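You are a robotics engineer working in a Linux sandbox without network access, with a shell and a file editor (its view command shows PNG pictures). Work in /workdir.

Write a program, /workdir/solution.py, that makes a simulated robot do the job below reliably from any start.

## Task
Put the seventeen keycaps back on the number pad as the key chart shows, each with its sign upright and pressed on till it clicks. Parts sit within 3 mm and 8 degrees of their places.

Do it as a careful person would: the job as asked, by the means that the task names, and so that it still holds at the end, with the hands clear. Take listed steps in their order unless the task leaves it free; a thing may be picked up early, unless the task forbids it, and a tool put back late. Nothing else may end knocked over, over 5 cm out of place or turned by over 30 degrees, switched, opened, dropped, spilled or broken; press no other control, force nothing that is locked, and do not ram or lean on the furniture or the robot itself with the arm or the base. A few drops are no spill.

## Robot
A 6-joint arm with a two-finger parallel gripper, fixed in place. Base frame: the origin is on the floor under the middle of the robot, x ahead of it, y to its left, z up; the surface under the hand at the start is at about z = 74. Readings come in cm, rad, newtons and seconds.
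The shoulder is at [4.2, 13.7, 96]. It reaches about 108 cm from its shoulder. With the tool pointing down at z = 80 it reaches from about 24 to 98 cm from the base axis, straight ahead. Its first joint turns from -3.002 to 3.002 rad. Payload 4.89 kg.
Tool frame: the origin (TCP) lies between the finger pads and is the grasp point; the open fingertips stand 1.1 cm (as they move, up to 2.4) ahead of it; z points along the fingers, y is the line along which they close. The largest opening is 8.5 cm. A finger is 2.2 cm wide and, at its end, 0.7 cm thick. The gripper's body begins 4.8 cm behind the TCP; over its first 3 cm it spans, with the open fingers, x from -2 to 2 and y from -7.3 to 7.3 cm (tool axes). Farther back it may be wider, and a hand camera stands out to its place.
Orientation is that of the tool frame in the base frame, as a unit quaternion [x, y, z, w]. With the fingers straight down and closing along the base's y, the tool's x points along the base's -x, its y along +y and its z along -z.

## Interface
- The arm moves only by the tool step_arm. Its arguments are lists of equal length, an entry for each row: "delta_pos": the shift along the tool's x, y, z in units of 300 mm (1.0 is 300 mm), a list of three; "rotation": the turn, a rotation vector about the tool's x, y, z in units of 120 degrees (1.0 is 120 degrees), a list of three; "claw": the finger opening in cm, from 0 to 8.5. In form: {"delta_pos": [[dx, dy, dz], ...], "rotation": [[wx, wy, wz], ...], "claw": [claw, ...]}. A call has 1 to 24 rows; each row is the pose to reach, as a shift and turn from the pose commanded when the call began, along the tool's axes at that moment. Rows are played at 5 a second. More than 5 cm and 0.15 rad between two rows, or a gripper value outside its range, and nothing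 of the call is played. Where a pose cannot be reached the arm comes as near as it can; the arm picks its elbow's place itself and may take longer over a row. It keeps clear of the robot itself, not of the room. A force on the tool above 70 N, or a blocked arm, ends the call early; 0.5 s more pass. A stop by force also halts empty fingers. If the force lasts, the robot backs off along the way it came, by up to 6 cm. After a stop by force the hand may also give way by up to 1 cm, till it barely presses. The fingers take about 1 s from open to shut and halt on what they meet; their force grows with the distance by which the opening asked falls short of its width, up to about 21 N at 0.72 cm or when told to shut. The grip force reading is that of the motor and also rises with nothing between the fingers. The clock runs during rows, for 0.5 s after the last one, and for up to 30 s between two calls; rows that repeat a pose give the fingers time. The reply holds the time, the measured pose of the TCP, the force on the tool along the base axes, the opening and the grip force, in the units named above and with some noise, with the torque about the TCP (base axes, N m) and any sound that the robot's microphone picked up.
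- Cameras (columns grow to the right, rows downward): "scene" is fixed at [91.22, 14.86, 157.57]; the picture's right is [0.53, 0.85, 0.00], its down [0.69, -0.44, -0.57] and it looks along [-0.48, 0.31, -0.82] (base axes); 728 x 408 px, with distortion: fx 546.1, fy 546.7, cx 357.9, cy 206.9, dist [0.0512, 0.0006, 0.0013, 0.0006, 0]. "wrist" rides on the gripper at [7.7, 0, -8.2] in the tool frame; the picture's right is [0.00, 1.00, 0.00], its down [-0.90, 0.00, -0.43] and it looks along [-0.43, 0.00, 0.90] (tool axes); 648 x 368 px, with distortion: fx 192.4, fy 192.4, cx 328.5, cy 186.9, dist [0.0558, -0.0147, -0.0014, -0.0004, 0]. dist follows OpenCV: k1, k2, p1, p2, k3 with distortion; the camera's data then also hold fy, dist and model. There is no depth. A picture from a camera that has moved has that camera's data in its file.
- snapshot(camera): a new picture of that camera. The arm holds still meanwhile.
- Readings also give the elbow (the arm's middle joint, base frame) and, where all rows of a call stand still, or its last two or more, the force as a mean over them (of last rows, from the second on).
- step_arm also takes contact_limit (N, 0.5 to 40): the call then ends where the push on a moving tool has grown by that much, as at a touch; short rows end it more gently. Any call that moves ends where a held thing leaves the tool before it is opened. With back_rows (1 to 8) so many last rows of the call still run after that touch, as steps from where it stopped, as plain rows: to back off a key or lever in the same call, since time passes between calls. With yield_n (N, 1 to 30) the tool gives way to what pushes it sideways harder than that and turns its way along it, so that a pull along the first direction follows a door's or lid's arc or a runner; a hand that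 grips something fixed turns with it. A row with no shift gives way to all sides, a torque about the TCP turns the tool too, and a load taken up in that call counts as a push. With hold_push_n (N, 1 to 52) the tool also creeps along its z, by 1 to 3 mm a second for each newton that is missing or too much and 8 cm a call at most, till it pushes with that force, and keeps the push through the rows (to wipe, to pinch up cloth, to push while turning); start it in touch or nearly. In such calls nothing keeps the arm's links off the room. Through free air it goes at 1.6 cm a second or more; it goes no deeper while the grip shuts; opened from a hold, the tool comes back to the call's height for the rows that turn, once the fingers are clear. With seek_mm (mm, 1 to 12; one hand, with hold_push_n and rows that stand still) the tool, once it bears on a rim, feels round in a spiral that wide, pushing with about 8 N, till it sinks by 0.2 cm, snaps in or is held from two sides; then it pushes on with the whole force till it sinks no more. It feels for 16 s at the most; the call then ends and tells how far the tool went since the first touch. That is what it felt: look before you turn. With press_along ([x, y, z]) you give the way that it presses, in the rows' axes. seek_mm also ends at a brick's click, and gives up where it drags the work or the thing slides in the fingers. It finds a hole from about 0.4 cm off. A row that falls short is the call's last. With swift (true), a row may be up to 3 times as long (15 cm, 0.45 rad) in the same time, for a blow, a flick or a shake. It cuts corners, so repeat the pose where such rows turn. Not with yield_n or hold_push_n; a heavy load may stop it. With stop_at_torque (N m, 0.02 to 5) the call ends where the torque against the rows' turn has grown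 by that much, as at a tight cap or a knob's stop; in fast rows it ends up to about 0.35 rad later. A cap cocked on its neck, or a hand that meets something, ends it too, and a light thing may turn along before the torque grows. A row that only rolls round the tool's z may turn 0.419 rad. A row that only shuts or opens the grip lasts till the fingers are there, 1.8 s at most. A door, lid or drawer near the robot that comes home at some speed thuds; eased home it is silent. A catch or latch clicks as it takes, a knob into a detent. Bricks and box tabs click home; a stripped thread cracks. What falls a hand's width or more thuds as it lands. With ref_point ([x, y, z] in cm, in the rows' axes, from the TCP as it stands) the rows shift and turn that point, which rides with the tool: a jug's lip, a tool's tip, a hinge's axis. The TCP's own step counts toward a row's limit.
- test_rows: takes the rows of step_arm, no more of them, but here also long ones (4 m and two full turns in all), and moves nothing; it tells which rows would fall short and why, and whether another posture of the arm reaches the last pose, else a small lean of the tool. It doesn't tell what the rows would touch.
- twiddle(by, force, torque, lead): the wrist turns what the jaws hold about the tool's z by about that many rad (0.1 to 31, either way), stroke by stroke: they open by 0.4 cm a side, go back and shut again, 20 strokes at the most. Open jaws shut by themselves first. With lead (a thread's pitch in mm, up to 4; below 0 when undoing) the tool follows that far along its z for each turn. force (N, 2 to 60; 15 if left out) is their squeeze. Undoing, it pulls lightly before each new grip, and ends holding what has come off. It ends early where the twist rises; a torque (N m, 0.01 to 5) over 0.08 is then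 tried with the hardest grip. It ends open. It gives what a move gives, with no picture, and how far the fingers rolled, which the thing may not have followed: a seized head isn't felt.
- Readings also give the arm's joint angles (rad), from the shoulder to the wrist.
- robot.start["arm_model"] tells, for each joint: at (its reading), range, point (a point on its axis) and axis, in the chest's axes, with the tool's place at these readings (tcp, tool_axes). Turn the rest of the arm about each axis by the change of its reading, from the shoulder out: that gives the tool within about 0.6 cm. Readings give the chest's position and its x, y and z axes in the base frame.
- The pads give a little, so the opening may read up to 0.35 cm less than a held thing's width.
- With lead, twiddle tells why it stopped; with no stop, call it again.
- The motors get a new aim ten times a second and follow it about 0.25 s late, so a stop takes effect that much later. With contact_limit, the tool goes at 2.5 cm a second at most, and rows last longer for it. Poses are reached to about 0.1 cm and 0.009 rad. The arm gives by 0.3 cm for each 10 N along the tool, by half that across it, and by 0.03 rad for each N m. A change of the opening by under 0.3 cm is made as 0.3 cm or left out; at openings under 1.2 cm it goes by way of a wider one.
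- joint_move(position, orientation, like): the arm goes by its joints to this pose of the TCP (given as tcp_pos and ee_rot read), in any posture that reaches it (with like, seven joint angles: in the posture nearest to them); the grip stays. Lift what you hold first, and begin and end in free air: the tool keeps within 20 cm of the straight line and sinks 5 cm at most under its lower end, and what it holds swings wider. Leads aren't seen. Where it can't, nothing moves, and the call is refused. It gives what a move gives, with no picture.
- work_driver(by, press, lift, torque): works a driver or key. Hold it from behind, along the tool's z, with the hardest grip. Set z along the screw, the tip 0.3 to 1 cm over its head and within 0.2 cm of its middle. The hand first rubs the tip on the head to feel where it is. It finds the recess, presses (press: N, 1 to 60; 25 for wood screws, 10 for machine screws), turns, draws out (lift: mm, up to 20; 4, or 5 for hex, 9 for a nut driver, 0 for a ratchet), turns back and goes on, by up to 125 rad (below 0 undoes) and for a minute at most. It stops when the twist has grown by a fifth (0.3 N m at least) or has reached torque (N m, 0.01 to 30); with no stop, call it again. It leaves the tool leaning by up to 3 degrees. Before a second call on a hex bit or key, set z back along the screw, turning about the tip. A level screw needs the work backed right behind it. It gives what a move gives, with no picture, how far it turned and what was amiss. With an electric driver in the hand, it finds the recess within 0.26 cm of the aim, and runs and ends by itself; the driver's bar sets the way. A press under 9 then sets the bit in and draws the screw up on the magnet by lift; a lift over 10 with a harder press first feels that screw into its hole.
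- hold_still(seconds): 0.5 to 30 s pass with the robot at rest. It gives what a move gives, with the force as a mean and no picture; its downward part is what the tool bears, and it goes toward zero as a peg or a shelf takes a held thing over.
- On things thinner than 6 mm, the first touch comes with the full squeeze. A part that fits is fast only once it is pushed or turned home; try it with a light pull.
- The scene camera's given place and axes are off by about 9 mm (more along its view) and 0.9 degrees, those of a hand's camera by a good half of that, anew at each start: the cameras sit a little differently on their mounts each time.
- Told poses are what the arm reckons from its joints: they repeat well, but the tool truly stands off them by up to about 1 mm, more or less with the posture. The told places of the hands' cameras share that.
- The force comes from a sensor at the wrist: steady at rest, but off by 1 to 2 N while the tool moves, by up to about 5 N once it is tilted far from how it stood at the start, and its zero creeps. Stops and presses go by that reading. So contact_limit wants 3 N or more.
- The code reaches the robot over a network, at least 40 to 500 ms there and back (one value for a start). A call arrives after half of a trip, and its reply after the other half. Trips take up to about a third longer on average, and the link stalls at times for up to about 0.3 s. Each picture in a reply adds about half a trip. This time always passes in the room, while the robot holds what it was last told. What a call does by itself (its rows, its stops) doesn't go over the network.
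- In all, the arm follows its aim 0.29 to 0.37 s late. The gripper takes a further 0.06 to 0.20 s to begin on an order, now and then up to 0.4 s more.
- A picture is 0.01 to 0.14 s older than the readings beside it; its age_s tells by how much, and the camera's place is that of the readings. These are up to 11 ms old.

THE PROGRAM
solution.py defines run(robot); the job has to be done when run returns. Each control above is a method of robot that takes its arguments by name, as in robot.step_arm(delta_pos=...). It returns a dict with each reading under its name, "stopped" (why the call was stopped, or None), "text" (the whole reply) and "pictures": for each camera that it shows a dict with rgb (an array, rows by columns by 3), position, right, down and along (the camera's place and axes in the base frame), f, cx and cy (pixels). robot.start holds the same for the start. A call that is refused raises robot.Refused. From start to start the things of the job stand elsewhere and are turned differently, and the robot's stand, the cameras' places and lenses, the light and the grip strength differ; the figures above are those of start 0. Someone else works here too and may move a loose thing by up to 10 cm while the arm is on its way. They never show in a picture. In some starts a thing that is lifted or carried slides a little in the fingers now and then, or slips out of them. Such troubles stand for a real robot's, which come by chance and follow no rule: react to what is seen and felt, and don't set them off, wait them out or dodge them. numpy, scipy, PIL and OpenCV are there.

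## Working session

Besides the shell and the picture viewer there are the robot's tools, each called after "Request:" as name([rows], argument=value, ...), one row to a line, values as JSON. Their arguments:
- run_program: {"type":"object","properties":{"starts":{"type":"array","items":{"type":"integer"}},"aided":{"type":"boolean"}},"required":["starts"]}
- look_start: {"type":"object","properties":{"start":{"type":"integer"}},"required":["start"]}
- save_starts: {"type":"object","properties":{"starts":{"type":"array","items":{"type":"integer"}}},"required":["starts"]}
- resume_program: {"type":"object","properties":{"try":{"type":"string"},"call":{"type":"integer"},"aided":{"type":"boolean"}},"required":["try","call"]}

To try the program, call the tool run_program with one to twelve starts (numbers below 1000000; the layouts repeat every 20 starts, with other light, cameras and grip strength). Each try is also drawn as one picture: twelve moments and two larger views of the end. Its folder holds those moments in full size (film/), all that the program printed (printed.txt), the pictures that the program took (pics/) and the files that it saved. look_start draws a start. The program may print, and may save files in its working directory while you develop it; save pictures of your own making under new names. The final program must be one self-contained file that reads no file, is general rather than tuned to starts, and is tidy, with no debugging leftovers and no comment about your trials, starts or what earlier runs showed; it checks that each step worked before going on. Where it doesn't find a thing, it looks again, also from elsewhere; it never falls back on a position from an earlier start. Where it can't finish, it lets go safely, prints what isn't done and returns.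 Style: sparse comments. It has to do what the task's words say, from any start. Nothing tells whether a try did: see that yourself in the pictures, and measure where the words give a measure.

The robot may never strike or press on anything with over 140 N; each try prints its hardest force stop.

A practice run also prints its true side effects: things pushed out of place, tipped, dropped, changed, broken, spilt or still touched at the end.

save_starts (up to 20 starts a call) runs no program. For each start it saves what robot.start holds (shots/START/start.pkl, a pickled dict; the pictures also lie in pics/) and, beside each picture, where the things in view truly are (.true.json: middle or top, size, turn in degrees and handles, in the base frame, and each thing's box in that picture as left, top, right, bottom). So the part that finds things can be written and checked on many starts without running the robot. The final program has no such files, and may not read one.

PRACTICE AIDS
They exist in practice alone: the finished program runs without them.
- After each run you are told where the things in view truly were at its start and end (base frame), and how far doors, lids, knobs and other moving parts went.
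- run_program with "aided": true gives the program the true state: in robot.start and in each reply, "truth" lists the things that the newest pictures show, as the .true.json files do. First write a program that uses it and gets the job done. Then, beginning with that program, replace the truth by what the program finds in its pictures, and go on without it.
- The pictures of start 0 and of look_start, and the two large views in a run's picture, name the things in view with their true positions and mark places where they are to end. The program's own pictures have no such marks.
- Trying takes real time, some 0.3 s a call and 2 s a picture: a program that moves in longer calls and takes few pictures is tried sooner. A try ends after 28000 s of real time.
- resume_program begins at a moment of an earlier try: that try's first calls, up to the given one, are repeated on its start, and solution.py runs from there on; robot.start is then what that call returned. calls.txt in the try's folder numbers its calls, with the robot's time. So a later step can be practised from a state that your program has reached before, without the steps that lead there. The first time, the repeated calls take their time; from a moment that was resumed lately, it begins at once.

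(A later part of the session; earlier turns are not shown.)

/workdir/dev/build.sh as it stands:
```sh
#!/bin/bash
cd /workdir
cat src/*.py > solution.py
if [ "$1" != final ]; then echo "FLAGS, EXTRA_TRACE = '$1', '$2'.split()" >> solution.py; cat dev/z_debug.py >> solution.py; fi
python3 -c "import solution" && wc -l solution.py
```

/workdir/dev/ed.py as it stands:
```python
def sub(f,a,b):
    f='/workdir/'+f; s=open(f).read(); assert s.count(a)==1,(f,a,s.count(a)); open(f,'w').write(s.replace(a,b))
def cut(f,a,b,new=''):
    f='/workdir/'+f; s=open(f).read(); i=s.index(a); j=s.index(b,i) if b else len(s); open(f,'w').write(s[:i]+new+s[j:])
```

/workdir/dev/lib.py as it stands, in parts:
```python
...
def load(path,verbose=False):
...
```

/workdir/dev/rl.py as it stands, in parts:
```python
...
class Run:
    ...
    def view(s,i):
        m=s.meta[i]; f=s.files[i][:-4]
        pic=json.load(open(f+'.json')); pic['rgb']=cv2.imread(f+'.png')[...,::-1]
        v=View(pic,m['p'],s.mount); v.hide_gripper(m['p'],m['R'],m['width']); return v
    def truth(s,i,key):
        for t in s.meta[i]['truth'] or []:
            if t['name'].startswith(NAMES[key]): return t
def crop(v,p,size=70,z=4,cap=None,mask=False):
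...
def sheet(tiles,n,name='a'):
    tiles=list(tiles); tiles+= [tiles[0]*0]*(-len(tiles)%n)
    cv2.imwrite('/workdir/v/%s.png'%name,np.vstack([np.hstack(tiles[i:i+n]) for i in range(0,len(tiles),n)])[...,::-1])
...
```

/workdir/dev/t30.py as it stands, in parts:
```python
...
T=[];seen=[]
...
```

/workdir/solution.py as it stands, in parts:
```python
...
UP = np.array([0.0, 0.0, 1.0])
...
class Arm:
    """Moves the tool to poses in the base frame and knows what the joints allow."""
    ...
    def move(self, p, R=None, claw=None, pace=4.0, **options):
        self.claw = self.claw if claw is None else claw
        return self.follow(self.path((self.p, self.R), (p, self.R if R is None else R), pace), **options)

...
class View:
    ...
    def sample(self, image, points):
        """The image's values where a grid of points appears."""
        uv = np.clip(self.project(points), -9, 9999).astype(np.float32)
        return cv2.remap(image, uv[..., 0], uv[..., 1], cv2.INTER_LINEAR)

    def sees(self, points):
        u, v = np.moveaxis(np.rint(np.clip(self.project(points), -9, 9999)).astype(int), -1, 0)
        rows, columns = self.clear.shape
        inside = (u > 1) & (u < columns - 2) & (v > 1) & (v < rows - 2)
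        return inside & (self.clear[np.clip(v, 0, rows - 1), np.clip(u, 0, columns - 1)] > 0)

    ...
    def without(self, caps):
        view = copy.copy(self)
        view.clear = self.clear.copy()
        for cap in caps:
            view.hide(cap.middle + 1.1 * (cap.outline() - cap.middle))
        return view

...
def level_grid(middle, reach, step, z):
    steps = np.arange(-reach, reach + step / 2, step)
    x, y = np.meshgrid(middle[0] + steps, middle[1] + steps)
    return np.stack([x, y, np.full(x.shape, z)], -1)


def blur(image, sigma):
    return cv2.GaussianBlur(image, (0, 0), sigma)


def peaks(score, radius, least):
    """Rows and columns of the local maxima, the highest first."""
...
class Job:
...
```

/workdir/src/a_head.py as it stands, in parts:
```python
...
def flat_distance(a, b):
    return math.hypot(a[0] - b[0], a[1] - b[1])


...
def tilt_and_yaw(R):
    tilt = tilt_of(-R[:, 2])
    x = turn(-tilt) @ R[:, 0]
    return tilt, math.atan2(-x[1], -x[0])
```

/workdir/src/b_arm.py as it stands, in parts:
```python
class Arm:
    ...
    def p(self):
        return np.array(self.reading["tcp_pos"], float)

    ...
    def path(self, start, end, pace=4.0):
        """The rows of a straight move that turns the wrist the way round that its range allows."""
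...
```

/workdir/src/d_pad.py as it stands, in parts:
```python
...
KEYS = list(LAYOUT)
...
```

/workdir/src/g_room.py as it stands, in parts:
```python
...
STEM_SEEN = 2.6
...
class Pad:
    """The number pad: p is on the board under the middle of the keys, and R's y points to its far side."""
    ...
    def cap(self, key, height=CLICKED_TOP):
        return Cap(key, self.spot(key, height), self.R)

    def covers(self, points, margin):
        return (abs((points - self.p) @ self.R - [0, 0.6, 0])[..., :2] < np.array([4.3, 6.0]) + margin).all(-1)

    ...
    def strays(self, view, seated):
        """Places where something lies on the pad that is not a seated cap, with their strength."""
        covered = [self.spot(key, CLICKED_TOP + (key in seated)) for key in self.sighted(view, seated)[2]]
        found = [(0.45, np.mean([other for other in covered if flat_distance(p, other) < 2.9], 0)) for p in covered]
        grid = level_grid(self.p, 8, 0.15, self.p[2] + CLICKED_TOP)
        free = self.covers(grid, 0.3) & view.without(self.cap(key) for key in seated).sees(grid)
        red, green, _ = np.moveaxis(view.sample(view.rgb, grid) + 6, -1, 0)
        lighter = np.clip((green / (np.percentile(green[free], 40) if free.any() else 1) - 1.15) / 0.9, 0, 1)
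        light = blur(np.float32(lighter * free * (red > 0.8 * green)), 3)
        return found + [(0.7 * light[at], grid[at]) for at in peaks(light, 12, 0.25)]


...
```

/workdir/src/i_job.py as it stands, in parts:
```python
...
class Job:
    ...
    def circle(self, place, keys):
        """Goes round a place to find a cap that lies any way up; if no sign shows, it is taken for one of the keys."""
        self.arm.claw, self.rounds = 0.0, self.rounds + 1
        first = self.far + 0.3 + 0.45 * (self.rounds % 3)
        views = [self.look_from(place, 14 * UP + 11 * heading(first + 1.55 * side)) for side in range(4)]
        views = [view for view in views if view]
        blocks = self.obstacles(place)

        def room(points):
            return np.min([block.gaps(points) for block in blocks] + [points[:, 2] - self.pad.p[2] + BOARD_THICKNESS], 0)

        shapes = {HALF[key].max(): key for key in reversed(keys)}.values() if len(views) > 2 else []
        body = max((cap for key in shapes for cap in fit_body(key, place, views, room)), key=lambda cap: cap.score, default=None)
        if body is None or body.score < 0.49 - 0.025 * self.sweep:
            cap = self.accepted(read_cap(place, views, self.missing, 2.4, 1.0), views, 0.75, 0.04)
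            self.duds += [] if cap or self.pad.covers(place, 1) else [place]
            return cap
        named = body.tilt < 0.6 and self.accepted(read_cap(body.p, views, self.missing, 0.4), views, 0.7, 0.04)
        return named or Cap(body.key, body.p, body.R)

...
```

Request:
run_program(starts=[28,35,27,23,26,39,21,30], aided=true)

```text
start 28: the program ran to its end; ended at 2819 s after 1151 calls; force stops 0; side effects: none; picture: runs/015_start28/film.png
truly, at the start (base frame, cm): lock keycap middle [31.5, 44.8, 74.6], turned -86.0 degrees; slash keycap middle [17.9, 42.4, 74.6], turned 17.0 degrees; star keycap middle [65.7, 41.9, 74.6], turned 146.0 degrees; minus keycap middle [53.5, 44.9, 74.6], turned 105.0 degrees; seven keycap middle [24.6, 46.0, 75.0], turned -16.0 degrees; eight keycap middle [52.2, 62.7, 75.1], turned -153.0 degrees; nine keycap middle [40.2, 66.1, 75.1], turned 60.0 degrees; four keycap middle [74.4, 58.4, 74.6], turned -15.0 degrees; five keycap middle [28.2, 49.6, 75.1], turned 75.0 degrees; six keycap middle [68.2, 62.2, 74.6], turned 169.0 degrees; one keycap middle [54.3, 53.2, 75.1], turned -33.0 degrees; two keycap middle [43.0, 47.1, 75.1], turned -29.0 degrees; three keycap middle [36.6, 55.0, 75.1], turned 27.0 degrees; plus keycap middle [25.1, 61.6, 75.1], turned -13.0 degrees; enter keycap middle [31.4, 56.7, 75.1], turned -56.0 degrees; zero keycap middle [30.8, 68.0, 75.1], turned -100.0 degrees
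truly, at the end (base frame, cm): lock keycap middle [42.2, 59.6, 77.2], turned 0.0 degrees; slash keycap middle [44.1, 59.6, 77.2], turned 0.0 degrees; star keycap middle [46.0, 59.6, 77.2], turned 0.0 degrees; minus keycap middle [47.9, 59.6, 77.2], turned 1.0 degrees; seven keycap middle [42.2, 57.7, 77.2], turned 1.0 degrees; eight keycap middle [44.1, 57.7, 77.2], turned -1.0 degrees; nine keycap middle [46.0, 57.7, 77.2], turned 0.0 degrees; four keycap middle [42.2, 55.8, 77.2], turned 0.0 degrees; five keycap middle [44.1, 55.8, 77.2], turned -2.0 degrees; six keycap middle [46.0, 55.8, 77.2], turned 0.0 degrees; one keycap middle [42.2, 53.9, 77.2], turned 0.0 degrees; two keycap middle [44.1, 53.9, 77.2], turned 1.0 degrees; three keycap middle [46.0, 53.9, 77.2], turned 0.0 degrees; plus keycap middle [47.9, 56.8, 77.2], turned 0.0 degrees; enter keycap middle [47.9, 53.0, 77.2], turned 0.0 degrees; zero keycap middle [43.2, 52.0, 77.2], turned 1.0 degrees
All seventeen keycaps are on the pad and pressed home.
dev: t 2819 real 3705 calls 1151 pics 262 {'put_on': 46, 'pick': 46, 'set_down': 12, 'search_near': 14, 'circle': 21, 'follow_pad': 7, 'survey': 1} drops 12 slips 2

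start 35: the program ran to its end; ended at 2201 s after 919 calls; force stops 0; side effects: none; picture: runs/015_start35/film.png
truly, at the start (base frame, cm): lock keycap middle [70.0, -5.8, 75.1], turned -93.0 degrees; slash keycap middle [67.4, 9.8, 74.6], turned 119.0 degrees; star keycap middle [75.0, -43.4, 74.6], turned -20.0 degrees; minus keycap middle [70.3, -35.7, 75.1], turned -127.0 degrees; seven keycap middle [62.1, 3.4, 74.6], turned -54.0 degrees; eight keycap middle [79.8, -12.1, 75.1], turned -32.0 degrees; nine keycap middle [83.8, -6.1, 75.1], turned -58.0 degrees; four keycap middle [68.7, -46.4, 74.6], turned 104.0 degrees; five keycap middle [60.6, -9.4, 74.9], turned 57.0 degrees; six keycap middle [62.6, -22.6, 75.1], turned -79.0 degrees; one keycap middle [59.9, -33.5, 74.6], turned 28.0 degrees; two keycap middle [63.1, -37.4, 75.1], turned 94.0 degrees; three keycap middle [61.4, -13.7, 75.1], turned 22.0 degrees; plus keycap middle [78.5, -6.2, 75.1], turned -81.0 degrees; enter keycap middle [80.4, -34.5, 75.1], turned -31.0 degrees; zero keycap middle [76.2, -34.3, 75.1], turned 82.0 degrees
truly, at the end (base frame, cm): lock keycap middle [74.6, -17.2, 77.2], turned -89.0 degrees; slash keycap middle [74.6, -19.1, 77.2], turned -90.0 degrees; star keycap middle [74.6, -21.0, 77.2], turned -90.0 degrees; minus keycap middle [74.6, -22.9, 77.2], turned -90.0 degrees; seven keycap middle [72.7, -17.2, 77.2], turned -90.0 degrees; eight keycap middle [72.7, -19.1, 77.2], turned -90.0 degrees; nine keycap middle [72.7, -21.0, 77.2], turned -90.0 degrees; four keycap middle [70.8, -17.2, 77.2], turned -90.0 degrees; five keycap middle [70.8, -19.1, 77.2], turned -90.0 degrees; six keycap middle [70.8, -21.0, 77.2], turned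 -90.0 degrees; one keycap middle [68.9, -17.2, 77.2], turned -90.0 degrees; two keycap middle [68.9, -19.1, 77.2], turned -90.0 degrees; three keycap middle [68.9, -21.0, 77.2], turned -89.0 degrees; plus keycap middle [71.8, -22.9, 77.2], turned -88.0 degrees; enter keycap middle [68.0, -22.9, 77.2], turned -90.0 degrees; zero keycap middle [67.0, -18.1, 77.2], turned -88.0 degrees
All seventeen keycaps are on the pad and pressed home.
dev: t 2200 real 2909 calls 919 pics 214 {'put_on': 36, 'pick': 32, 'set_down': 6, 'search_near': 8, 'circle': 15, 'follow_pad': 7, 'survey': 1} drops 7 slips 1

start 27: the program ran to its end; ended at 3363 s after 1444 calls; force stops 0; side effects: none; picture: runs/015_start27/film.png
truly, at the start (base frame, cm): lock keycap middle [31.0, 47.3, 75.1], turned 110.0 degrees; slash keycap middle [13.3, 48.6, 74.6], turned -47.0 degrees; star keycap middle [65.2, 48.5, 75.1], turned -34.0 degrees; minus keycap middle [41.4, 39.8, 74.6], turned 135.0 degrees; seven keycap middle [25.8, 50.0, 75.1], turned -6.0 degrees; eight keycap middle [60.1, 61.9, 75.1], turned -37.0 degrees; nine keycap middle [52.6, 61.7, 75.1], turned 161.0 degrees; four keycap middle [66.2, 35.7, 74.6], turned 98.0 degrees; five keycap middle [31.6, 40.4, 74.9], turned 148.0 degrees; six keycap middle [52.3, 50.0, 75.1], turned -11.0 degrees; one keycap middle [56.9, 40.3, 74.9], turned 138.0 degrees; two keycap middle [36.3, 40.6, 74.9], turned 110.0 degrees; three keycap middle [53.0, 44.8, 75.1], turned -111.0 degrees; plus keycap middle [25.5, 64.2, 75.1], turned -15.0 degrees; enter keycap middle [48.3, 61.0, 75.1], turned -45.0 degrees; zero keycap middle [34.4, 64.9, 75.1], turned 152.0 degrees
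truly, at the end (base frame, cm): lock keycap middle [42.2, 54.6, 77.2], turned 0.0 degrees; slash keycap middle [44.1, 54.6, 77.2], turned 0.0 degrees; star keycap middle [44.2, 56.3, 76.8], turned -3.0 degrees; minus keycap middle [47.9, 54.6, 77.2], turned -1.0 degrees; seven keycap middle [42.2, 52.7, 77.2], turned 0.0 degrees; eight keycap middle [44.1, 52.7, 77.2], turned 0.0 degrees; nine keycap middle [46.0, 52.7, 77.2], turned 0.0 degrees; four keycap middle [42.2, 50.8, 77.2], turned 0.0 degrees; five keycap middle [44.1, 50.8, 77.2], turned -1.0 degrees; six keycap middle [46.0, 50.8, 77.2], turned 0.0 degrees; one keycap middle [42.2, 48.9, 77.2], turned 0.0 degrees; two keycap middle [44.1, 48.9, 77.2], turned 0.0 degrees; three keycap middle [46.0, 48.9, 77.2], turned 0.0 degrees; plus keycap middle [47.9, 51.7, 77.2], turned -1.0 degrees; enter keycap middle [47.9, 47.9, 77.2], turned 0.0 degrees; zero keycap middle [43.1, 47.0, 77.2], turned 0.0 degrees
Not on the pad: *
dev: t 3363 real 4468 calls 1444 pics 426 {'put_on': 41, 'pick': 39, 'set_down': 12, 'search_near': 11, 'circle': 47, 'follow_pad': 6, 'survey': 6} drops 8 slips 3

start 23: the program ran to its end; ended at 2173 s after 1049 calls; force stops 0; side effects: none; picture: runs/015_start23/film.png
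truly, at the start (base frame, cm): lock keycap middle [42.9, 50.4, 74.8], turned -88.0 degrees; slash keycap middle [29.7, 42.8, 74.6], turned -40.0 degrees; star keycap middle [74.4, 55.7, 74.6], turned 180.0 degrees; minus keycap middle [59.2, 60.0, 75.1], turned -6.0 degrees; seven keycap middle [30.0, 56.2, 75.1], turned 61.0 degrees; eight keycap middle [42.0, 69.2, 75.1], turned 137.0 degrees; nine keycap middle [62.3, 68.6, 75.1], turned -176.0 degrees; four keycap middle [75.1, 44.5, 74.6], turned -113.0 degrees; five keycap middle [35.8, 54.8, 75.1], turned -2.0 degrees; six keycap middle [56.1, 50.9, 75.0], turned 161.0 degrees; one keycap middle [61.5, 50.5, 74.9], turned 134.0 degrees; two keycap middle [38.0, 50.7, 74.9], turned 151.0 degrees; three keycap middle [34.4, 59.4, 75.1], turned 142.0 degrees; plus keycap middle [43.2, 74.3, 75.1], turned 103.0 degrees; enter keycap middle [66.0, 64.1, 75.1], turned -129.0 degrees; zero keycap middle [64.5, 74.0, 75.1], turned -86.0 degrees
truly, at the end (base frame, cm): lock keycap middle [47.2, 64.6, 77.2], turned 0.0 degrees; slash keycap middle [49.1, 64.6, 77.2], turned -3.0 degrees; star keycap middle [51.0, 64.6, 77.2], turned 0.0 degrees; minus keycap middle [52.9, 64.6, 77.2], turned 0.0 degrees; seven keycap middle [47.2, 62.7, 77.2], turned 0.0 degrees; eight keycap middle [49.1, 62.7, 77.2], turned -1.0 degrees; nine keycap middle [51.0, 62.7, 77.2], turned 0.0 degrees; four keycap middle [47.2, 60.8, 77.2], turned 0.0 degrees; five keycap middle [49.1, 60.8, 77.2], turned 0.0 degrees; six keycap middle [51.0, 60.8, 77.2], turned 0.0 degrees; one keycap middle [47.2, 58.9, 77.2], turned 0.0 degrees; two keycap middle [49.1, 58.9, 77.2], turned 0.0 degrees; three keycap middle [51.0, 58.9, 77.2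], turned 0.0 degrees; plus keycap middle [52.9, 61.8, 77.2], turned -1.0 degrees; enter keycap middle [52.9, 57.9, 77.2], turned 0.0 degrees; zero keycap middle [48.1, 57.0, 77.2], turned 0.0 degrees
All seventeen keycaps are on the pad and pressed home.
dev: t 2173 real 3089 calls 1049 pics 238 {'put_on': 47, 'pick': 41, 'set_down': 13, 'search_near': 12, 'circle': 15, 'follow_pad': 3, 'survey': 1} drops 9 slips 3

start 26: the program ran to its end; ended at 2586 s after 1114 calls; force stops 0; side effects: none; picture: runs/015_start26/film.png
truly, at the start (base frame, cm): lock keycap middle [62.4, -56.7, 75.1], turned -131.0 degrees; slash keycap middle [64.6, -46.4, 74.6], turned -85.0 degrees; star keycap middle [21.1, -51.9, 74.6], turned -148.0 degrees; minus keycap middle [28.2, -54.8, 74.6], turned 161.0 degrees; seven keycap middle [68.2, -50.4, 74.6], turned -4.0 degrees; eight keycap middle [63.8, -66.2, 75.1], turned -42.0 degrees; nine keycap middle [23.4, -74.2, 75.1], turned 147.0 degrees; four keycap middle [24.9, -61.3, 75.1], turned 84.0 degrees; five keycap middle [58.1, -61.3, 75.1], turned -76.0 degrees; six keycap middle [42.4, -57.6, 75.1], turned -149.0 degrees; one keycap middle [37.3, -62.1, 75.1], turned -93.0 degrees; two keycap middle [46.7, -56.9, 75.1], turned 154.0 degrees; three keycap middle [52.8, -57.0, 75.1], turned -143.0 degrees; plus keycap middle [58.3, -79.5, 75.1], turned -52.0 degrees; enter keycap middle [37.1, -75.9, 75.1], turned 85.0 degrees; zero keycap middle [33.7, -71.2, 75.1], turned -98.0 degrees
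truly, at the end (base frame, cm): lock keycap middle [47.9, -69.6, 77.2], turned -180.0 degrees; slash keycap middle [46.0, -69.6, 77.2], turned -180.0 degrees; star keycap middle [44.1, -69.6, 77.2], turned 180.0 degrees; minus keycap middle [42.2, -69.6, 77.2], turned 180.0 degrees; seven keycap middle [47.9, -67.7, 77.2], turned -179.0 degrees; eight keycap middle [46.0, -67.7, 77.2], turned 180.0 degrees; nine keycap middle [44.1, -67.7, 77.2], turned -179.0 degrees; four keycap middle [47.9, -65.8, 77.2], turned -180.0 degrees; five keycap middle [46.0, -65.8, 77.2], turned 179.0 degrees; six keycap middle [44.1, -65.8, 77.2], turned 179.0 degrees; one keycap middle [47.9, -63.9, 77.2], turned -179.0 degrees; two keycap middle [46.0, -63.9, 77.2], turned -180.0 degrees; three keycap middle [44.1, -63.9, 77.2], turned 180.0 degrees; plus keycap middle [42.2, -66.8, 77.2], turned 179.0 degrees; enter keycap middle [42.2, -63.0, 77.2], turned -180.0 degrees; zero keycap middle [46.9, -62.0, 77.2], turned -180.0 degrees
All seventeen keycaps are on the pad and pressed home.
dev: t 2586 real 3447 calls 1114 pics 257 {'put_on': 40, 'pick': 40, 'set_down': 11, 'search_near': 12, 'circle': 23, 'follow_pad': 5, 'survey': 1} drops 12 slips 0

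start 39: the program ran to its end; ended at 2683 s after 1207 calls; force stops 0; side effects: none; picture: runs/015_start39/film.png
truly, at the start (base frame, cm): lock keycap middle [37.5, 40.4, 74.8], turned 170.0 degrees; slash keycap middle [24.4, 37.2, 74.6], turned -13.0 degrees; star keycap middle [66.6, 40.8, 74.9], turned -146.0 degrees; minus keycap middle [31.0, 48.2, 75.1], turned -161.0 degrees; seven keycap middle [17.5, 38.5, 74.6], turned 87.0 degrees; eight keycap middle [56.5, 63.5, 75.1], turned -39.0 degrees; nine keycap middle [25.6, 53.1, 75.1], turned 100.0 degrees; four keycap middle [73.1, 53.5, 74.6], turned -102.0 degrees; five keycap middle [46.2, 40.2, 74.6], turned 2.0 degrees; six keycap middle [35.8, 48.3, 75.1], turned 160.0 degrees; one keycap middle [54.2, 44.8, 75.1], turned 2.0 degrees; two keycap middle [27.4, 43.8, 75.1], turned 168.0 degrees; three keycap middle [52.5, 39.8, 74.6], turned -81.0 degrees; plus keycap middle [36.0, 61.3, 75.1], turned 36.0 degrees; enter keycap middle [57.6, 57.2, 75.1], turned -42.0 degrees; zero keycap middle [61.4, 63.1, 75.1], turned -35.0 degrees
truly, at the end (base frame, cm): lock keycap middle [42.2, 54.6, 77.2], turned 0.0 degrees; slash keycap middle [44.1, 54.6, 77.2], turned 1.0 degrees; star keycap middle [46.0, 54.6, 77.2], turned 1.0 degrees; minus keycap middle [47.9, 54.6, 77.2], turned 1.0 degrees; seven keycap middle [42.2, 52.7, 77.2], turned 0.0 degrees; eight keycap middle [44.1, 52.7, 77.2], turned 0.0 degrees; nine keycap middle [46.0, 52.7, 77.2], turned 2.0 degrees; four keycap middle [42.2, 50.8, 77.2], turned 0.0 degrees; five keycap middle [44.1, 50.8, 77.2], turned 1.0 degrees; six keycap middle [46.0, 50.8, 77.2], turned 1.0 degrees; one keycap middle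 [42.2, 48.9, 77.2], turned -2.0 degrees; two keycap middle [44.1, 48.9, 77.2], turned 0.0 degrees; three keycap middle [46.0, 48.9, 77.2], turned 0.0 degrees; plus keycap middle [47.9, 51.8, 77.2], turned 1.0 degrees; enter keycap middle [47.9, 48.0, 77.2], turned -1.0 degrees; zero keycap middle [43.2, 47.0, 77.2], turned 1.0 degrees
All seventeen keycaps are on the pad and pressed home.
dev: t 2683 real 3561 calls 1207 pics 270 {'put_on': 46, 'pick': 45, 'set_down': 17, 'search_near': 12, 'circle': 22, 'follow_pad': 7, 'survey': 1} drops 11 slips 0

start 21: the program ran to its end; ended at 2313 s after 1075 calls; force stops 0; side effects: none; picture: runs/015_start21/film.png
truly, at the start (base frame, cm): lock keycap middle [60.7, 46.4, 75.1], turned -136.0 degrees; slash keycap middle [26.4, 40.6, 74.6], turned -10.0 degrees; star keycap middle [66.7, 47.6, 75.1], turned -101.0 degrees; minus keycap middle [43.6, 47.0, 75.1], turned -101.0 degrees; seven keycap middle [23.9, 53.8, 75.1], turned 170.0 degrees; eight keycap middle [56.3, 68.2, 75.1], turned -71.0 degrees; nine keycap middle [62.2, 57.6, 75.1], turned -81.0 degrees; four keycap middle [71.1, 56.1, 74.6], turned -164.0 degrees; five keycap middle [29.3, 53.6, 75.1], turned 36.0 degrees; six keycap middle [62.3, 53.4, 75.1], turned 176.0 degrees; one keycap middle [58.6, 52.5, 75.1], turned 83.0 degrees; two keycap middle [32.1, 47.0, 75.1], turned 156.0 degrees; three keycap middle [52.4, 53.7, 75.1], turned 73.0 degrees; plus keycap middle [31.2, 67.3, 75.1], turned 125.0 degrees; enter keycap middle [62.2, 67.3, 75.1], turned -107.0 degrees; zero keycap middle [34.2, 59.8, 75.1], turned 23.0 degrees
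truly, at the end (base frame, cm): lock keycap middle [42.2, 59.6, 77.2], turned 0.0 degrees; slash keycap middle [44.1, 59.6, 77.2], turned 0.0 degrees; star keycap middle [46.0, 59.6, 77.2], turned -1.0 degrees; minus keycap middle [47.9, 59.6, 77.2], turned 1.0 degrees; seven keycap middle [42.2, 57.7, 77.2], turned 0.0 degrees; eight keycap middle [44.1, 57.7, 77.2], turned 0.0 degrees; nine keycap middle [46.0, 57.7, 77.2], turned 0.0 degrees; four keycap middle [42.2, 55.8, 77.2], turned 1.0 degrees; five keycap middle [44.1, 55.8, 77.2], turned 0.0 degrees; six keycap middle [46.0, 55.8, 77.2], turned 0.0 degrees; one keycap middle [42.2, 53.9, 77.2], turned 0.0 degrees; two keycap middle [44.1, 53.9, 77.2], turned 0.0 degrees; three keycap middle [46.0, 53.9, 77.2], turned 1.0 degrees; plus keycap middle [47.9, 56.7, 77.2], turned -1.0 degrees; enter keycap middle [47.9, 52.9, 77.2], turned 1.0 degrees; zero keycap middle [43.1, 52.0, 77.2], turned 0.0 degrees
All seventeen keycaps are on the pad and pressed home.
dev: t 2313 real 3197 calls 1075 pics 248 {'put_on': 44, 'pick': 42, 'set_down': 7, 'search_near': 13, 'circle': 18, 'follow_pad': 8, 'survey': 1} drops 11 slips 2

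start 30: the program ran to its end; ended at 1902 s after 904 calls; force stops 0; side effects: none; picture: runs/015_start30/film.png
truly, at the start (base frame, cm): lock keycap middle [37.5, 50.8, 74.9], turned 4.0 degrees; slash keycap middle [30.8, 44.1, 74.6], turned 78.0 degrees; star keycap middle [74.4, 48.9, 74.6], turned -157.0 degrees; minus keycap middle [66.2, 55.3, 75.1], turned 101.0 degrees; seven keycap middle [35.0, 55.4, 75.1], turned -166.0 degrees; eight keycap middle [75.5, 71.7, 75.1], turned 146.0 degrees; nine keycap middle [34.6, 71.8, 75.1], turned -87.0 degrees; four keycap middle [78.0, 60.7, 74.6], turned -4.0 degrees; five keycap middle [50.1, 50.7, 74.9], turned 6.0 degrees; six keycap middle [43.3, 49.9, 74.6], turned -120.0 degrees; one keycap middle [55.5, 52.6, 75.1], turned -169.0 degrees; two keycap middle [45.8, 60.0, 75.1], turned 2.0 degrees; three keycap middle [46.9, 54.4, 75.1], turned -173.0 degrees; plus keycap middle [39.6, 64.4, 75.1], turned -106.0 degrees; enter keycap middle [67.5, 64.0, 75.1], turned -131.0 degrees; zero keycap middle [46.4, 70.6, 75.1], turned -45.0 degrees
truly, at the end (base frame, cm): lock keycap middle [52.2, 64.6, 77.2], turned 0.0 degrees; slash keycap middle [54.1, 64.6, 77.2], turned 1.0 degrees; star keycap middle [56.0, 64.6, 77.2], turned 0.0 degrees; minus keycap middle [57.9, 64.6, 77.2], turned 0.0 degrees; seven keycap middle [52.2, 62.7, 77.2], turned -1.0 degrees; eight keycap middle [54.1, 62.7, 77.2], turned 0.0 degrees; nine keycap middle [56.0, 62.7, 77.2], turned -1.0 degrees; four keycap middle [52.2, 60.8, 77.2], turned 0.0 degrees; five keycap middle [54.1, 60.8, 77.2], turned 0.0 degrees; six keycap middle [56.0, 60.8, 77.2], turned 0.0 degrees; one keycap middle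 [52.2, 58.9, 77.2], turned 0.0 degrees; two keycap middle [54.1, 58.9, 77.2], turned 0.0 degrees; three keycap middle [56.0, 58.9, 77.2], turned 0.0 degrees; plus keycap middle [57.9, 61.8, 77.2], turned 1.0 degrees; enter keycap middle [57.9, 57.9, 77.2], turned 0.0 degrees; zero keycap middle [53.1, 57.0, 77.2], turned 1.0 degrees
All seventeen keycaps are on the pad and pressed home.
dev: t 1902 real 2614 calls 904 pics 190 {'put_on': 39, 'pick': 36, 'set_down': 8, 'search_near': 9, 'circle': 8, 'follow_pad': 2, 'survey': 1} drops 8 slips 0
```

```bash
cd /workdir && python3 dev/brief.py 015/27 | grep -n '\*\|survey' | cut -c1-200; grep -n 'circle  \[4[2-6]\.[0-9]* *5[4-8]' -A7 runs/015_start27/trace.txt | grep -v ' v[0-9]* ' | cut -c1-210 | head -24; grep -n 'truth star' runs/015_start27/trace.txt | tail -1
```

```text
20:850 * e:*@65,48 t0 G DROP o c:*@54,52 t179
21:884 * o c:*@54,52 t179 G(-2.35,0.75,1.0) set_do
22:905 * o c:*@37,47 t96 G(-1.10,0.75,0.2) set_do
23:926 * e:*@31,46 t0 G SLIP !carry !place search o
28:1150 survey o o o o o o
29:1213 survey o o o o o o
30:1272 survey o o o o o o
31:1338 survey o o o o o o
32:1397 survey o o c:*@28,70 t109
33:1432 * o search o o o
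1463:        v424 truth star keycap [44.2, 56.3, 76.8] -3.0 95 [75.9, 77.8]
```

```bash
cd /workdir && sed -n 941,962p runs/015_start27/trace.txt | cut -c1-200; cat > dev/t27.py <<'E'
exec(open('/workdir/dev/rl.py').read())
r=Run('015_start27'); P=np.array([44.2,56.3,76.8]); T=[]
for i,m in enumerate(r.meta):
    if m['tag'][-1:]==['scan_pad'] and i>170:
        v=r.view(i); pad=Pad(*m['pad']); print(i,[(round(float(s),2),p.round(1).tolist()) for s,p in pad.strays(v,m['seated'])]); T.append(crop(v,P,140,2))
sheet(T[:8],4)
E
python3 dev/t27.py
```

```text
  place 
      c798 t1702 [44.78 53.9  81.31] F [-0.4, -0.6, 0.0] w 0.0 stopped in row 10: the held thing left the tool; the command
    carry-> False <-  [46.   54.57 80.17]
  place-> False
  search_near  [44.78 53.89 79.31] 2
    v182 truth star keycap [44.2, 56.3, 76.8] -3.0 95 [75.9, 77.8]
    v183 truth star keycap [44.2, 56.3, 76.8] -3.0 95 [75.9, 77.8]
    scan_pad 
      v184 call 805
      pad_stays-> True <-  v184
    read_unread  [44.78 53.89 79.31] 3 [2]
      circle  [50.46 64.97 75.69] [2 2]
        v185 truth star keycap [44.2, 56.3, 76.8] -3.0 95 [75.9, 77.8]
        v186 truth star keycap [44.2, 56.3, 76.8] -3.0 95 [75.9, 77.8]
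        v187 truth star keycap [44.2, 56.3, 76.8] -3.0 95 [75.9, 77.8]
        v188 truth star keycap [44.2, 56.3, 76.8] -3.0 95 [75.9, 77.8]
        fit_body-> [<* [50.46 66.6  74.84] tilt 114 yaw 90.1 s 0.29/0> <* [50.57 66.62 74.88] tilt 114 yaw 87.6 s 0.29/0> <* [49.68 66.63 74.89] tilt 115 yaw 87.9 s 0.29/0>] <- 2 [50.46 64.97 75.69]
        read_cap-> [<* [52.99 65.96 75.55] tilt 42 yaw 0.9 s -0.13/3> <+ [50.9  65.59 75.64] tilt 45 yaw 89.6 s -0.40/4> <4 [48.45 65.63 75.68] tilt 44 yaw -90.8 s -0.46/4>] <- [50.46 64.97 75.69] [v1
put_on  7
  examine  <+ [25.44 64.25 75.4 ] tilt 2 yaw -15.1 s 0.92/1>
    choose_grasp-> <G + w 2.80 lean 0.00 bite 0.40 shift 0.0 land [0.000 0.000]> <-  <+ [25.44 64.25 75.4 ] tilt 0 yaw -15.1 s 0.00/0>
    v189 truth plus keycap [25.5, 64.2, 75.1] -15.0 0 [74.5, 75.6]
184 []
201 []
229 []
270 []
305 []
347 []
382 []
```

View /workdir/v/a.png

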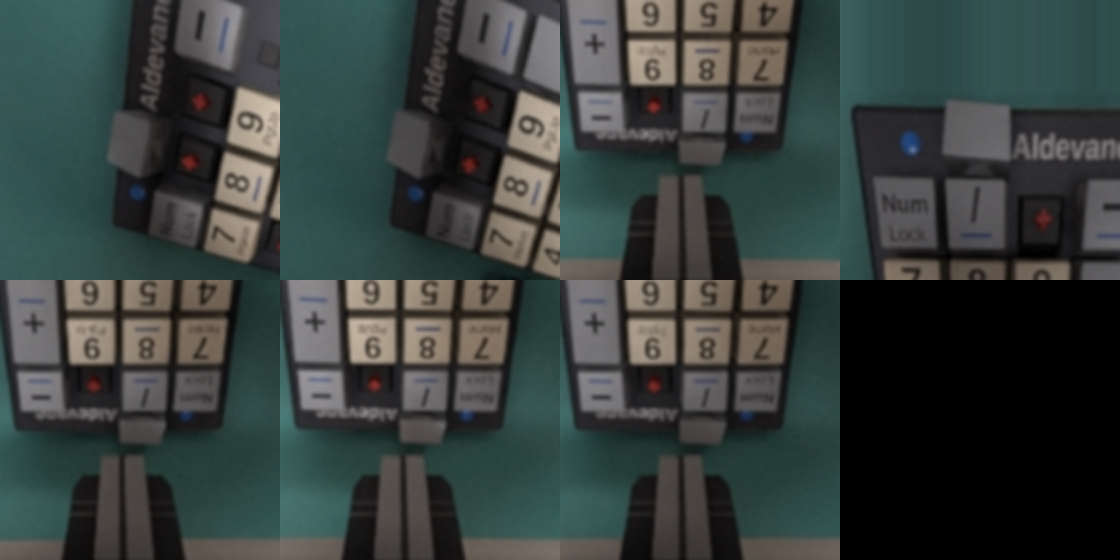

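```bash
cd /workdir && cat > dev/t34.py <<'E'
exec(open('/workdir/dev/rl.py').read())
def lights(self, view, seated):
    grid = level_grid(self.p, 8, 0.15, self.p[2] + LEV)
    red, green, _ = np.moveaxis(view.sample(view.rgb, grid) + 6, -1, 0)
    free = self.covers(grid, MARG) & view.without(self.cap(key) for key in seated).sees(grid) & (red > 0.8 * green)
    lighter = np.clip((green / (np.percentile(green[free], PC) if free.any() else 1) - LO) / SP, 0, 1)
    light = blur(cv2.erode(np.float32(lighter * free), np.ones((ER, ER))), 2.5)
    return [(0.7 * light[at], grid[at]) for at in peaks(light, 12, 0.03)]
D=[]
for d in sorted(glob.glob('/workdir/runs/01[345]_start*')):
    if not os.path.isdir(d): continue
    r=Run(os.path.basename(d)); seen=set()
    for i,m in enumerate(r.meta):
        if m['tag'][-1:]==['scan_pad'] and m['truth']:
            pad=Pad(*m['pad'])
            on=[(k,np.array(t['centre']),t) for k in range(16) if k not in m['seated'] and (t:=r.truth(i,k)) and pad.covers(np.array(t['centre']),0.3)]
            sig=(len(m['seated']),tuple(k for k,_,_ in on),round(tilt_and_yaw(m['R'])[1]))
            if sig in seen: continue
            seen.add(sig); D.append((os.path.basename(d),i,r.view(i),pad,m['seated'],on))
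print(len(D),sum(len(d[5]) for d in D))
for LEV,MARG,PC,LO,SP,ER in eval(sys.argv[1]):
    P=[];N=[]
    for name,i,v,pad,seated,on in D:
        B=lights(pad,v,seated)
        for k,c,t in on: P.append((max([s for s,p in B if flat_distance(p,c)<1.7]+[0]),name,i,c,v,k))
        N+=[(s,name,i,p,v) for s,p in B if all(flat_distance(p,c)>2.6 for _,c,_ in on)]
    P.sort(key=lambda x:x[0]); N.sort(key=lambda x:-x[0])
    print('pos',np.round([p[0] for p in P[:12]],2),'neg',np.round([n[0] for n in N[:24:2]],2))
T=[]
for s,name,i,p,v in N[:12]:
    im=crop(v,p,80,2); cv2.putText(im,'%.2f'%s,(2,14),0,0.5,(255,0,0)); T.append(im)
for s,name,i,p,v,k in P[:12]:
    im=crop(v,p,80,2); cv2.putText(im,'%.2f %s'%(s,KEYS[k]),(2,14),0,0.5,(255,255,0)); T.append(im)
sheet(T,6)
E
python3 dev/t34.py '[(3.23,0.3,40,1.15,0.9,1),(3.0,0.8,25,1.2,0.5,1),(3.0,0.8,25,1.2,0.5,5),(3.0,0.8,25,1.3,0.5,3),(3.0,0.8,25,1.2,0.5,3)]'
```

```text
164 100
pos [0 0 0 0 0 0 0 0 0 0 0 0] neg [0.69 0.68 0.68 0.67 0.67 0.67 0.67 0.67 0.67 0.67 0.66 0.66]
pos [0 0 0 0 0 0 0 0 0 0 0 0] neg [0.7  0.7  0.7  0.69 0.69 0.69 0.69 0.69 0.69 0.69 0.69 0.69]
pos [0 0 0 0 0 0 0 0 0 0 0 0] neg [0.68 0.66 0.64 0.62 0.62 0.61 0.6  0.6  0.59 0.57 0.57 0.56]
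pos [0 0 0 0 0 0 0 0 0 0 0 0] neg [0.69 0.68 0.67 0.66 0.66 0.65 0.65 0.65 0.64 0.63 0.63 0.63]
pos [0 0 0 0 0 0 0 0 0 0 0 0] neg [0.69 0.69 0.68 0.67 0.67 0.67 0.66 0.66 0.66 0.65 0.65 0.64]
```

View /workdir/v/a.png

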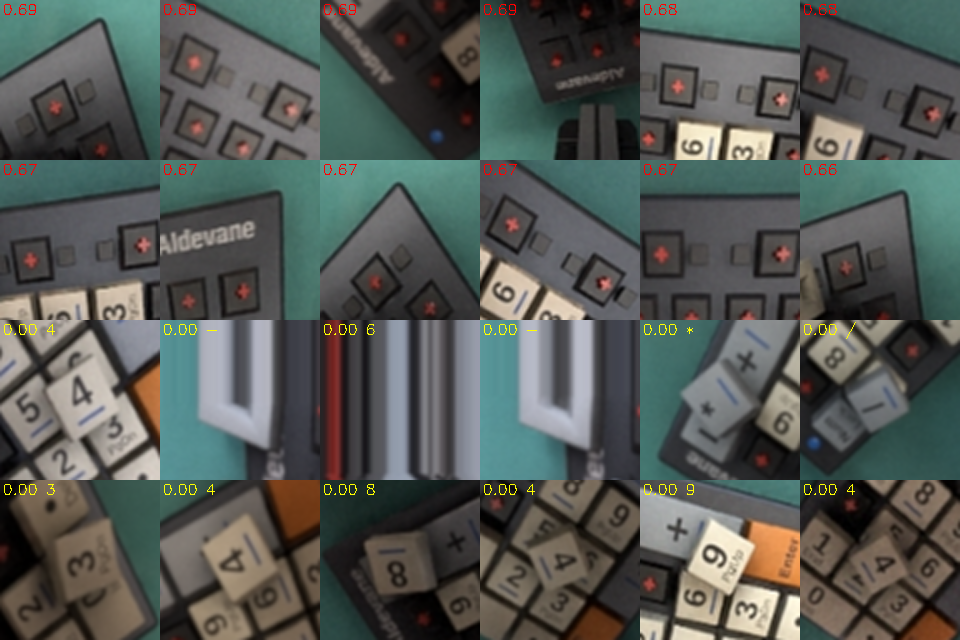

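```bash
cd /workdir && cat > /tmp/e.py <<'E'
exec(open('/workdir/dev/ed.py').read())
G='src/g_room.py'
sub(G,'''"""Places where something lies on the pad that is not a seated cap, with their strength."""''','''"""Places on the pad where a loose cap may lie, with their strength."""''')
sub(G,"""        return found + [(0.7 * light[at], grid[at]) for at in peaks(light, 12, 0.25)]
""","""        ledge = [(0.3, self.p + self.R @ [x, 5.8, STEM_SEEN]) for x in (-2.7, 0, 2.7)]
        return found + ledge + [(0.6 * light[at], grid[at]) for at in peaks(light, 12, 0.25)]
""")
E
python3 /tmp/e.py; cat > dev/mkresume.py <<'E'
# usage: mkresume.py RUN VIEW_INDEX  -> appends a resume harness to solution.py
import pickle,sys,numpy as np
m=pickle.load(open('/workdir/runs/%s/views.pkl'%sys.argv[1],'rb'))[int(sys.argv[2])]
s=pickle.load(open('/workdir/shots/%s/start.pkl'%sys.argv[1].split('start')[1],'rb'))
base={k:s[k] for k in('arm_model','chest position','chest axes')}
open('/workdir/solution.py','a').write('''
_init = Arm.__init__
def _resumed(self, robot):
    robot.start = {**robot.start, **%r}
    _init(self, robot)
Arm.__init__ = _resumed
def _state(self):
    self.mount, self.pad, self.seated = np.array(%r), Pad(np.array(%r), %r), %r
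    self.arm.move(self.arm.p + 2 * UP)
Job.find_pad = _state
Job.calibrate_camera = lambda self: True
_survey = Job.survey
def _later(self):
    self.sweep = max(self.sweep, 1); _survey(self)
Job.survey = _later
'''%(base,m['mount'].tolist(),m['pad'][0].tolist(),float(m['pad'][1]),{int(k) for k in m['seated']}))
print('call',m['call'],m['tag'],len(m['seated']))
E
sed -n 1150,1153p runs/015_start27/trace.txt; ls shots | tr '\n' ' '
```

```text
  press-> True
survey 
  scan_pad 
    v229 call 978
0 1 10 11 12 13 14 15 16 17 18 19 2 3 4 5 6 7 8 9 
```

Request:
save_starts(starts=[27])

```text
shots/27: start.pkl, pics/000_scene.true.json, pics/000_wrist.true.json
```

```bash
cd /workdir && dev/build.sh dev && python3 dev/mkresume.py 015_start27 229 && head -3 runs/015_start27/calls.txt && sed -n 977,980p runs/015_start27/calls.txt
```

```text
1668 solution.py
call 978 ['survey', 'scan_pad'] 16
1 3.6 s step_arm
2 6.2 s step_arm
3 13.1 s step_arm
977 2120.5 s step_arm
978 2120.5 s snapshot
979 2124.8 s step_arm
980 2124.9 s snapshot
```

Request:
resume_program(try="015_start27", call=977, aided=true)

```text
start 27: the program ran to its end; ended at 2402 s after 97 calls; force stops 0; side effects: none; picture: runs/017_start27/film.png
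truly, at the start (base frame, cm): lock keycap middle [31.0, 47.3, 75.1], turned 110.0 degrees; slash keycap middle [13.3, 48.6, 74.6], turned -47.0 degrees; star keycap middle [65.2, 48.5, 75.1], turned -34.0 degrees; minus keycap middle [41.4, 39.8, 74.6], turned 135.0 degrees; seven keycap middle [25.8, 50.0, 75.1], turned -6.0 degrees; eight keycap middle [60.1, 61.9, 75.1], turned -37.0 degrees; nine keycap middle [52.6, 61.7, 75.1], turned 161.0 degrees; four keycap middle [66.2, 35.7, 74.6], turned 98.0 degrees; five keycap middle [31.6, 40.4, 74.9], turned 148.0 degrees; six keycap middle [52.3, 50.0, 75.1], turned -11.0 degrees; one keycap middle [56.9, 40.3, 74.9], turned 138.0 degrees; two keycap middle [36.3, 40.6, 74.9], turned 110.0 degrees; three keycap middle [53.0, 44.8, 75.1], turned -111.0 degrees; plus keycap middle [25.5, 64.2, 75.1], turned -15.0 degrees; enter keycap middle [48.3, 61.0, 75.1], turned -45.0 degrees; zero keycap middle [34.4, 64.9, 75.1], turned 152.0 degrees
truly, at the end (base frame, cm): lock keycap middle [42.2, 54.6, 77.2], turned 0.0 degrees; slash keycap middle [44.1, 54.6, 77.2], turned 0.0 degrees; star keycap middle [46.0, 54.6, 77.2], turned 0.0 degrees; minus keycap middle [47.9, 54.6, 77.2], turned -1.0 degrees; seven keycap middle [42.2, 52.7, 77.2], turned 0.0 degrees; eight keycap middle [44.1, 52.7, 77.2], turned 0.0 degrees; nine keycap middle [46.0, 52.7, 77.2], turned 0.0 degrees; four keycap middle [42.2, 50.8, 77.2], turned 0.0 degrees; five keycap middle [44.1, 50.8, 77.2], turned -1.0 degrees; six keycap middle [46.0, 50.8, 77.2], turned 0.0 degrees; one keycap middle [42.2, 48.9, 77.2], turned 0.0 degrees; two keycap middle [44.1, 48.9, 77.2], turned 0.0 degrees; three keycap middle [46.0, 48.9, 77.2],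 turned 0.0 degrees; plus keycap middle [47.9, 51.7, 77.2], turned -1.0 degrees; enter keycap middle [47.9, 47.9, 77.2], turned 0.0 degrees; zero keycap middle [43.1, 47.0, 77.2], turned 0.0 degrees
All seventeen keycaps are on the pad and pressed home.
dev: t 2402 real 311 calls 97 pics 35 {'put_on': 2, 'pick': 2, 'set_down': 1, 'search_near': 0, 'circle': 2, 'follow_pad': 1, 'survey': 1} drops 0 slips 0
```

```bash
cd /workdir && sed -i 's/0.49 - 0.025 \* self.sweep/0.49 - 0.015 * self.sweep/' src/i_job.py; for s in 28 35 23 26 39 21 30 27; do echo == $s; python3 dev/brief.py 015/$s | grep '!pick\|!press\|!pad\|noG\| o o\|o search\|survey\|SLIP' | cut -c1-130; done
```

```text
== 28
681 NL follow e:Num Lock@32,45 t0 G SLIP !carry !place search
868 0 o c:0@39,59 t95 G(-1.10,0.75,0.4) !pick
908 0 follow o c:0@37,52 t94 G(-0.85,0.75,0.1) !pick
1162 4 e:4@74,58 t0 G SLIP !carry !place search
1235 / e:/@38,55 t0 G !pick
== 35
390 5 o c:5@70,-19 t131 G(2.10,0.20,1.0) !pick
410 5 follow o c:5@70,-19 t131 G(-2.60,0.20,1.1) set_do SLIP !carry search
998 / o c:/@77,-19 t96 G(-1.10,0.75,0.2) !pick
== 23
124 . o c:.@59,59 t93 G(-1.10,0.75,0.2) !pick
144 . o search o c:.@62,54 t96
281 6 e:6@59,58 t0 G SLIP DROP o c:6@57,59 t94
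313 6 o c:6@57,59 t94 G(-0.85,0.75,0.1) set_do SLIP search o c:6@41,52 t94
1005 * e:*@74,56 t0 G SLIP !carry !place search
== 26
262 0 e:0@34,-71 t0 G DROP o o o c:0@38,-65 t94
1114 / follow e:/@65,-46 t0 G DROP o o o
== 39
516 + e:+@36,61 t0 G DROP o o c:+@47,60 t95
693 8 o search
== 21
95 - e:-@46,48 t0 G !pick
108 - e:-@46,48 t0 G !pick
121 - e:-@46,48 t0 G(0.45,0.75,0.0) !pick
135 - e:-@46,48 t0 G(-0.45,0.75,0.0) !pick
183 . o c:.@49,48 t95 G(-1.10,0.75,0.2) !pick
199 . follow o c:.@49,48 t95 G(0.65,0.75,0.1) !pick
241 . follow o search o c:.@60,57 t95
413 2 e:2@32,47 t0 G SLIP !place SLIP search
679 NL o c:Num Lock@51,60 t93 G(-1.10,0.75,0.4) !pick
== 30
131 2 o search
631 NL e:Num Lock@48,59 t0 G !pick
765 4 e:4@78,61 t0 G(-0.25,0.75,0.0) !pick
780 4 e:4@78,61 t0 G(-0.25,0.75,0.0) !pick
== 27
298 9 o c:9@45,53 t71 G(-0.85,0.20,0.0) !pick
500 NL e:Num Lock@32,47 t0 G SLIP !carry !place search
647 0 e:0@34,65 t0 G SLIP DROP o c:0@38,56 t180
926 * e:*@31,46 t0 G SLIP !carry !place search o
1054 / o c:/@38,51 t95 G(-1.10,0.75,0.2) !pick
1150 survey o o o o o o
1213 survey o o o o o o
1272 survey o o o o o o
1338 survey o o o o o o
1397 survey o o c:*@28,70 t109
1432 * o search o o o
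```

```bash
cd /workdir && p(){ awk -v a=$2 'NR>a{ if(f&&/pick->/){print;exit} if(/^  pick /)f=1; if(f)print; else if(/truth/)t=$0; if(f==1){print t; f=2} }' runs/015_start$1/trace.txt | grep -v 'pick->' | awk '/stopped|pick|truth|w (0|1)\./' | cut -c1-125; }; p 28 868; p 28 908; p 28 1235; p 35 998; p 23 124; p 21 95; p 21 183; p 21 679;p 30 631; p 30 765; p 27 1054
```

```text
  pick  <0 [38.52 58.73 75.13] tilt 95 yaw 65.2 s 0.00/0> <G 0 w 4.70 lean -1.10 bite 0.75 shift -0.4 land [-0.850 0.407]>
  v183 truth zero keycap [38.0, 59.0, 75.3] 65.0 95 [74.4, 76.3]
    c786 t1944 [39.42 58.3  78.43] F [-0.1, 2.2, 0.8] w 4.72 stopped in row 9: the force on the tool changed by as much a
  pick  <0 [36.92 52.49 75.2 ] tilt 94 yaw 65.9 s 0.00/0> <G 0 w 4.70 lean -0.85 bite 0.75 shift 0.0 land [-0.850 0.061]>
  v197 truth zero keycap [36.4, 52.8, 75.3] 65.0 95 [74.4, 76.3]
    c830 t2086 [38.34 51.83 77.4 ] F [0.0, 3.0, 2.3] w 4.68 stopped in row 12: the force on the tool changed by as much 
  pick  </ [38.15 55.03 75.53] tilt 0 yaw 8.9 s 0.92/0> <G / w 2.80 lean 0.00 bite 0.40 shift 0.0 land [0.000 0.000]>
    v247 truth slash keycap [38.2, 55.0, 75.1] 9.0 0 [74.5, 75.6]
    c1079 t2652 [38.21 55.   77.8 ] F [0.7, 1.1, -0.2] w 2.8 stopped in row 8: the force on the tool changed by as much a
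  pick  </ [ 77.38 -19.07  76.9 ] tilt 96 yaw 27.9 s 0.00/0> <G / w 2.35 lean -1.10 bite 0.75 shift 0.0 land [-0.850 0.250]>
  v194 truth slash keycap [77.2, -18.5, 76.8] -153.0 95 [75.9, 77.8]
    c837 t1968 [ 77.91 -19.91  79.35] F [-0.3, -5.1, 0.4] w 2.37 stopped in row 7: the force on the tool changed by as much a
  pick  <. [59.36 58.77 75.21] tilt 93 yaw 89.4 s 0.00/0> <G . w 2.80 lean -1.10 bite 0.75 shift 0.0 land [-0.850 0.250]>
  v39 truth lock keycap [42.9, 50.4, 74.8] -88.0 19 [74.0, 75.7]
    c139 t334 [58.64 58.65 77.51] F [-0.3, -1.9, -0.2] w 0.0 
  pick  <- [45.63 47.83 75.6 ] tilt 0 yaw -93.6 s 0.95/0> <G - w 2.80 lean 0.00 bite 0.40 shift 0.0 land [0.000 0.000]>
    v27 truth minus keycap [45.6, 47.8, 75.1] -94.0 0 [74.5, 75.6]
    c103 t236 [45.65 47.91 77.78] F [-0.6, 0.2, 1.2] w 2.81 stopped in row 8: the force on the tool changed by as much a
  pick  <. [48.88 48.47 75.26] tilt 95 yaw 48.2 s 0.00/0> <G . w 2.80 lean -1.10 bite 0.75 shift 0.0 land [-0.850 0.250]>
  v49 truth lock keycap [60.7, 46.4, 75.1] -136.0 0 [74.5, 75.6]
    c178 t411 [47.78 49.4  78.57] F [-1.5, -0.2, 2.7] w 2.81 stopped in row 8: the force on the tool changed by as much a
  pick  <Num Lock [50.63 59.85 75.27] tilt 93 yaw 71.2 s 0.00/0> <G Num Lock w 2.80 lean -1.10 bite 0.75 shift -0.4 land [-0.
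  v147 truth lock keycap [51.2, 59.7, 75.3] 161.0 95 [74.4, 76.3]
    c603 t1342 [49.83 60.02 78.6 ] F [-1.3, -0.3, 1.4] w 2.81 stopped in row 8: the force on the tool changed by as much a
  pick  <Num Lock [47.79 59.25 75.6 ] tilt 0 yaw 8.5 s 0.91/0> <G Num Lock w 2.80 lean 0.00 bite 0.40 shift 0.0 land [0.000 0
    v115 truth lock keycap [47.8, 59.3, 75.1] 9.0 0 [74.5, 75.6]
    c534 t1096 [47.84 59.22 77.76] F [0.2, 0.4, 0.6] w 2.81 stopped in row 8: the force on the tool changed by as much a
  pick  <4 [78.03 60.63 75.12] tilt 0 yaw -3.8 s 0.97/0> <G 4 w 2.80 lean -0.25 bite 0.75 shift 0.0 land [-0.250 0.000]>
  v133 truth four keycap [78.0, 60.7, 74.6] -4.0 0 [74.0, 75.1]
    c635 t1294 [78.02 59.95 77.05] F [-0.2, 0.8, 1.3] w 2.81 stopped in row 10: the force on the tool changed by as much 
  pick  </ [38.32 51.29 75.21] tilt 95 yaw -6.6 s 0.00/0> <G / w 2.80 lean -1.10 bite 0.75 shift 0.0 land [-0.850 0.250]>
  v210 truth slash keycap [38.4, 51.9, 75.3] -7.0 95 [74.4, 76.3]
    c903 t1934 [38.15 50.24 77.9 ] F [-1.5, -1.4, 2.7] w 2.79 stopped in row 10: the force on the tool changed by as much 
```

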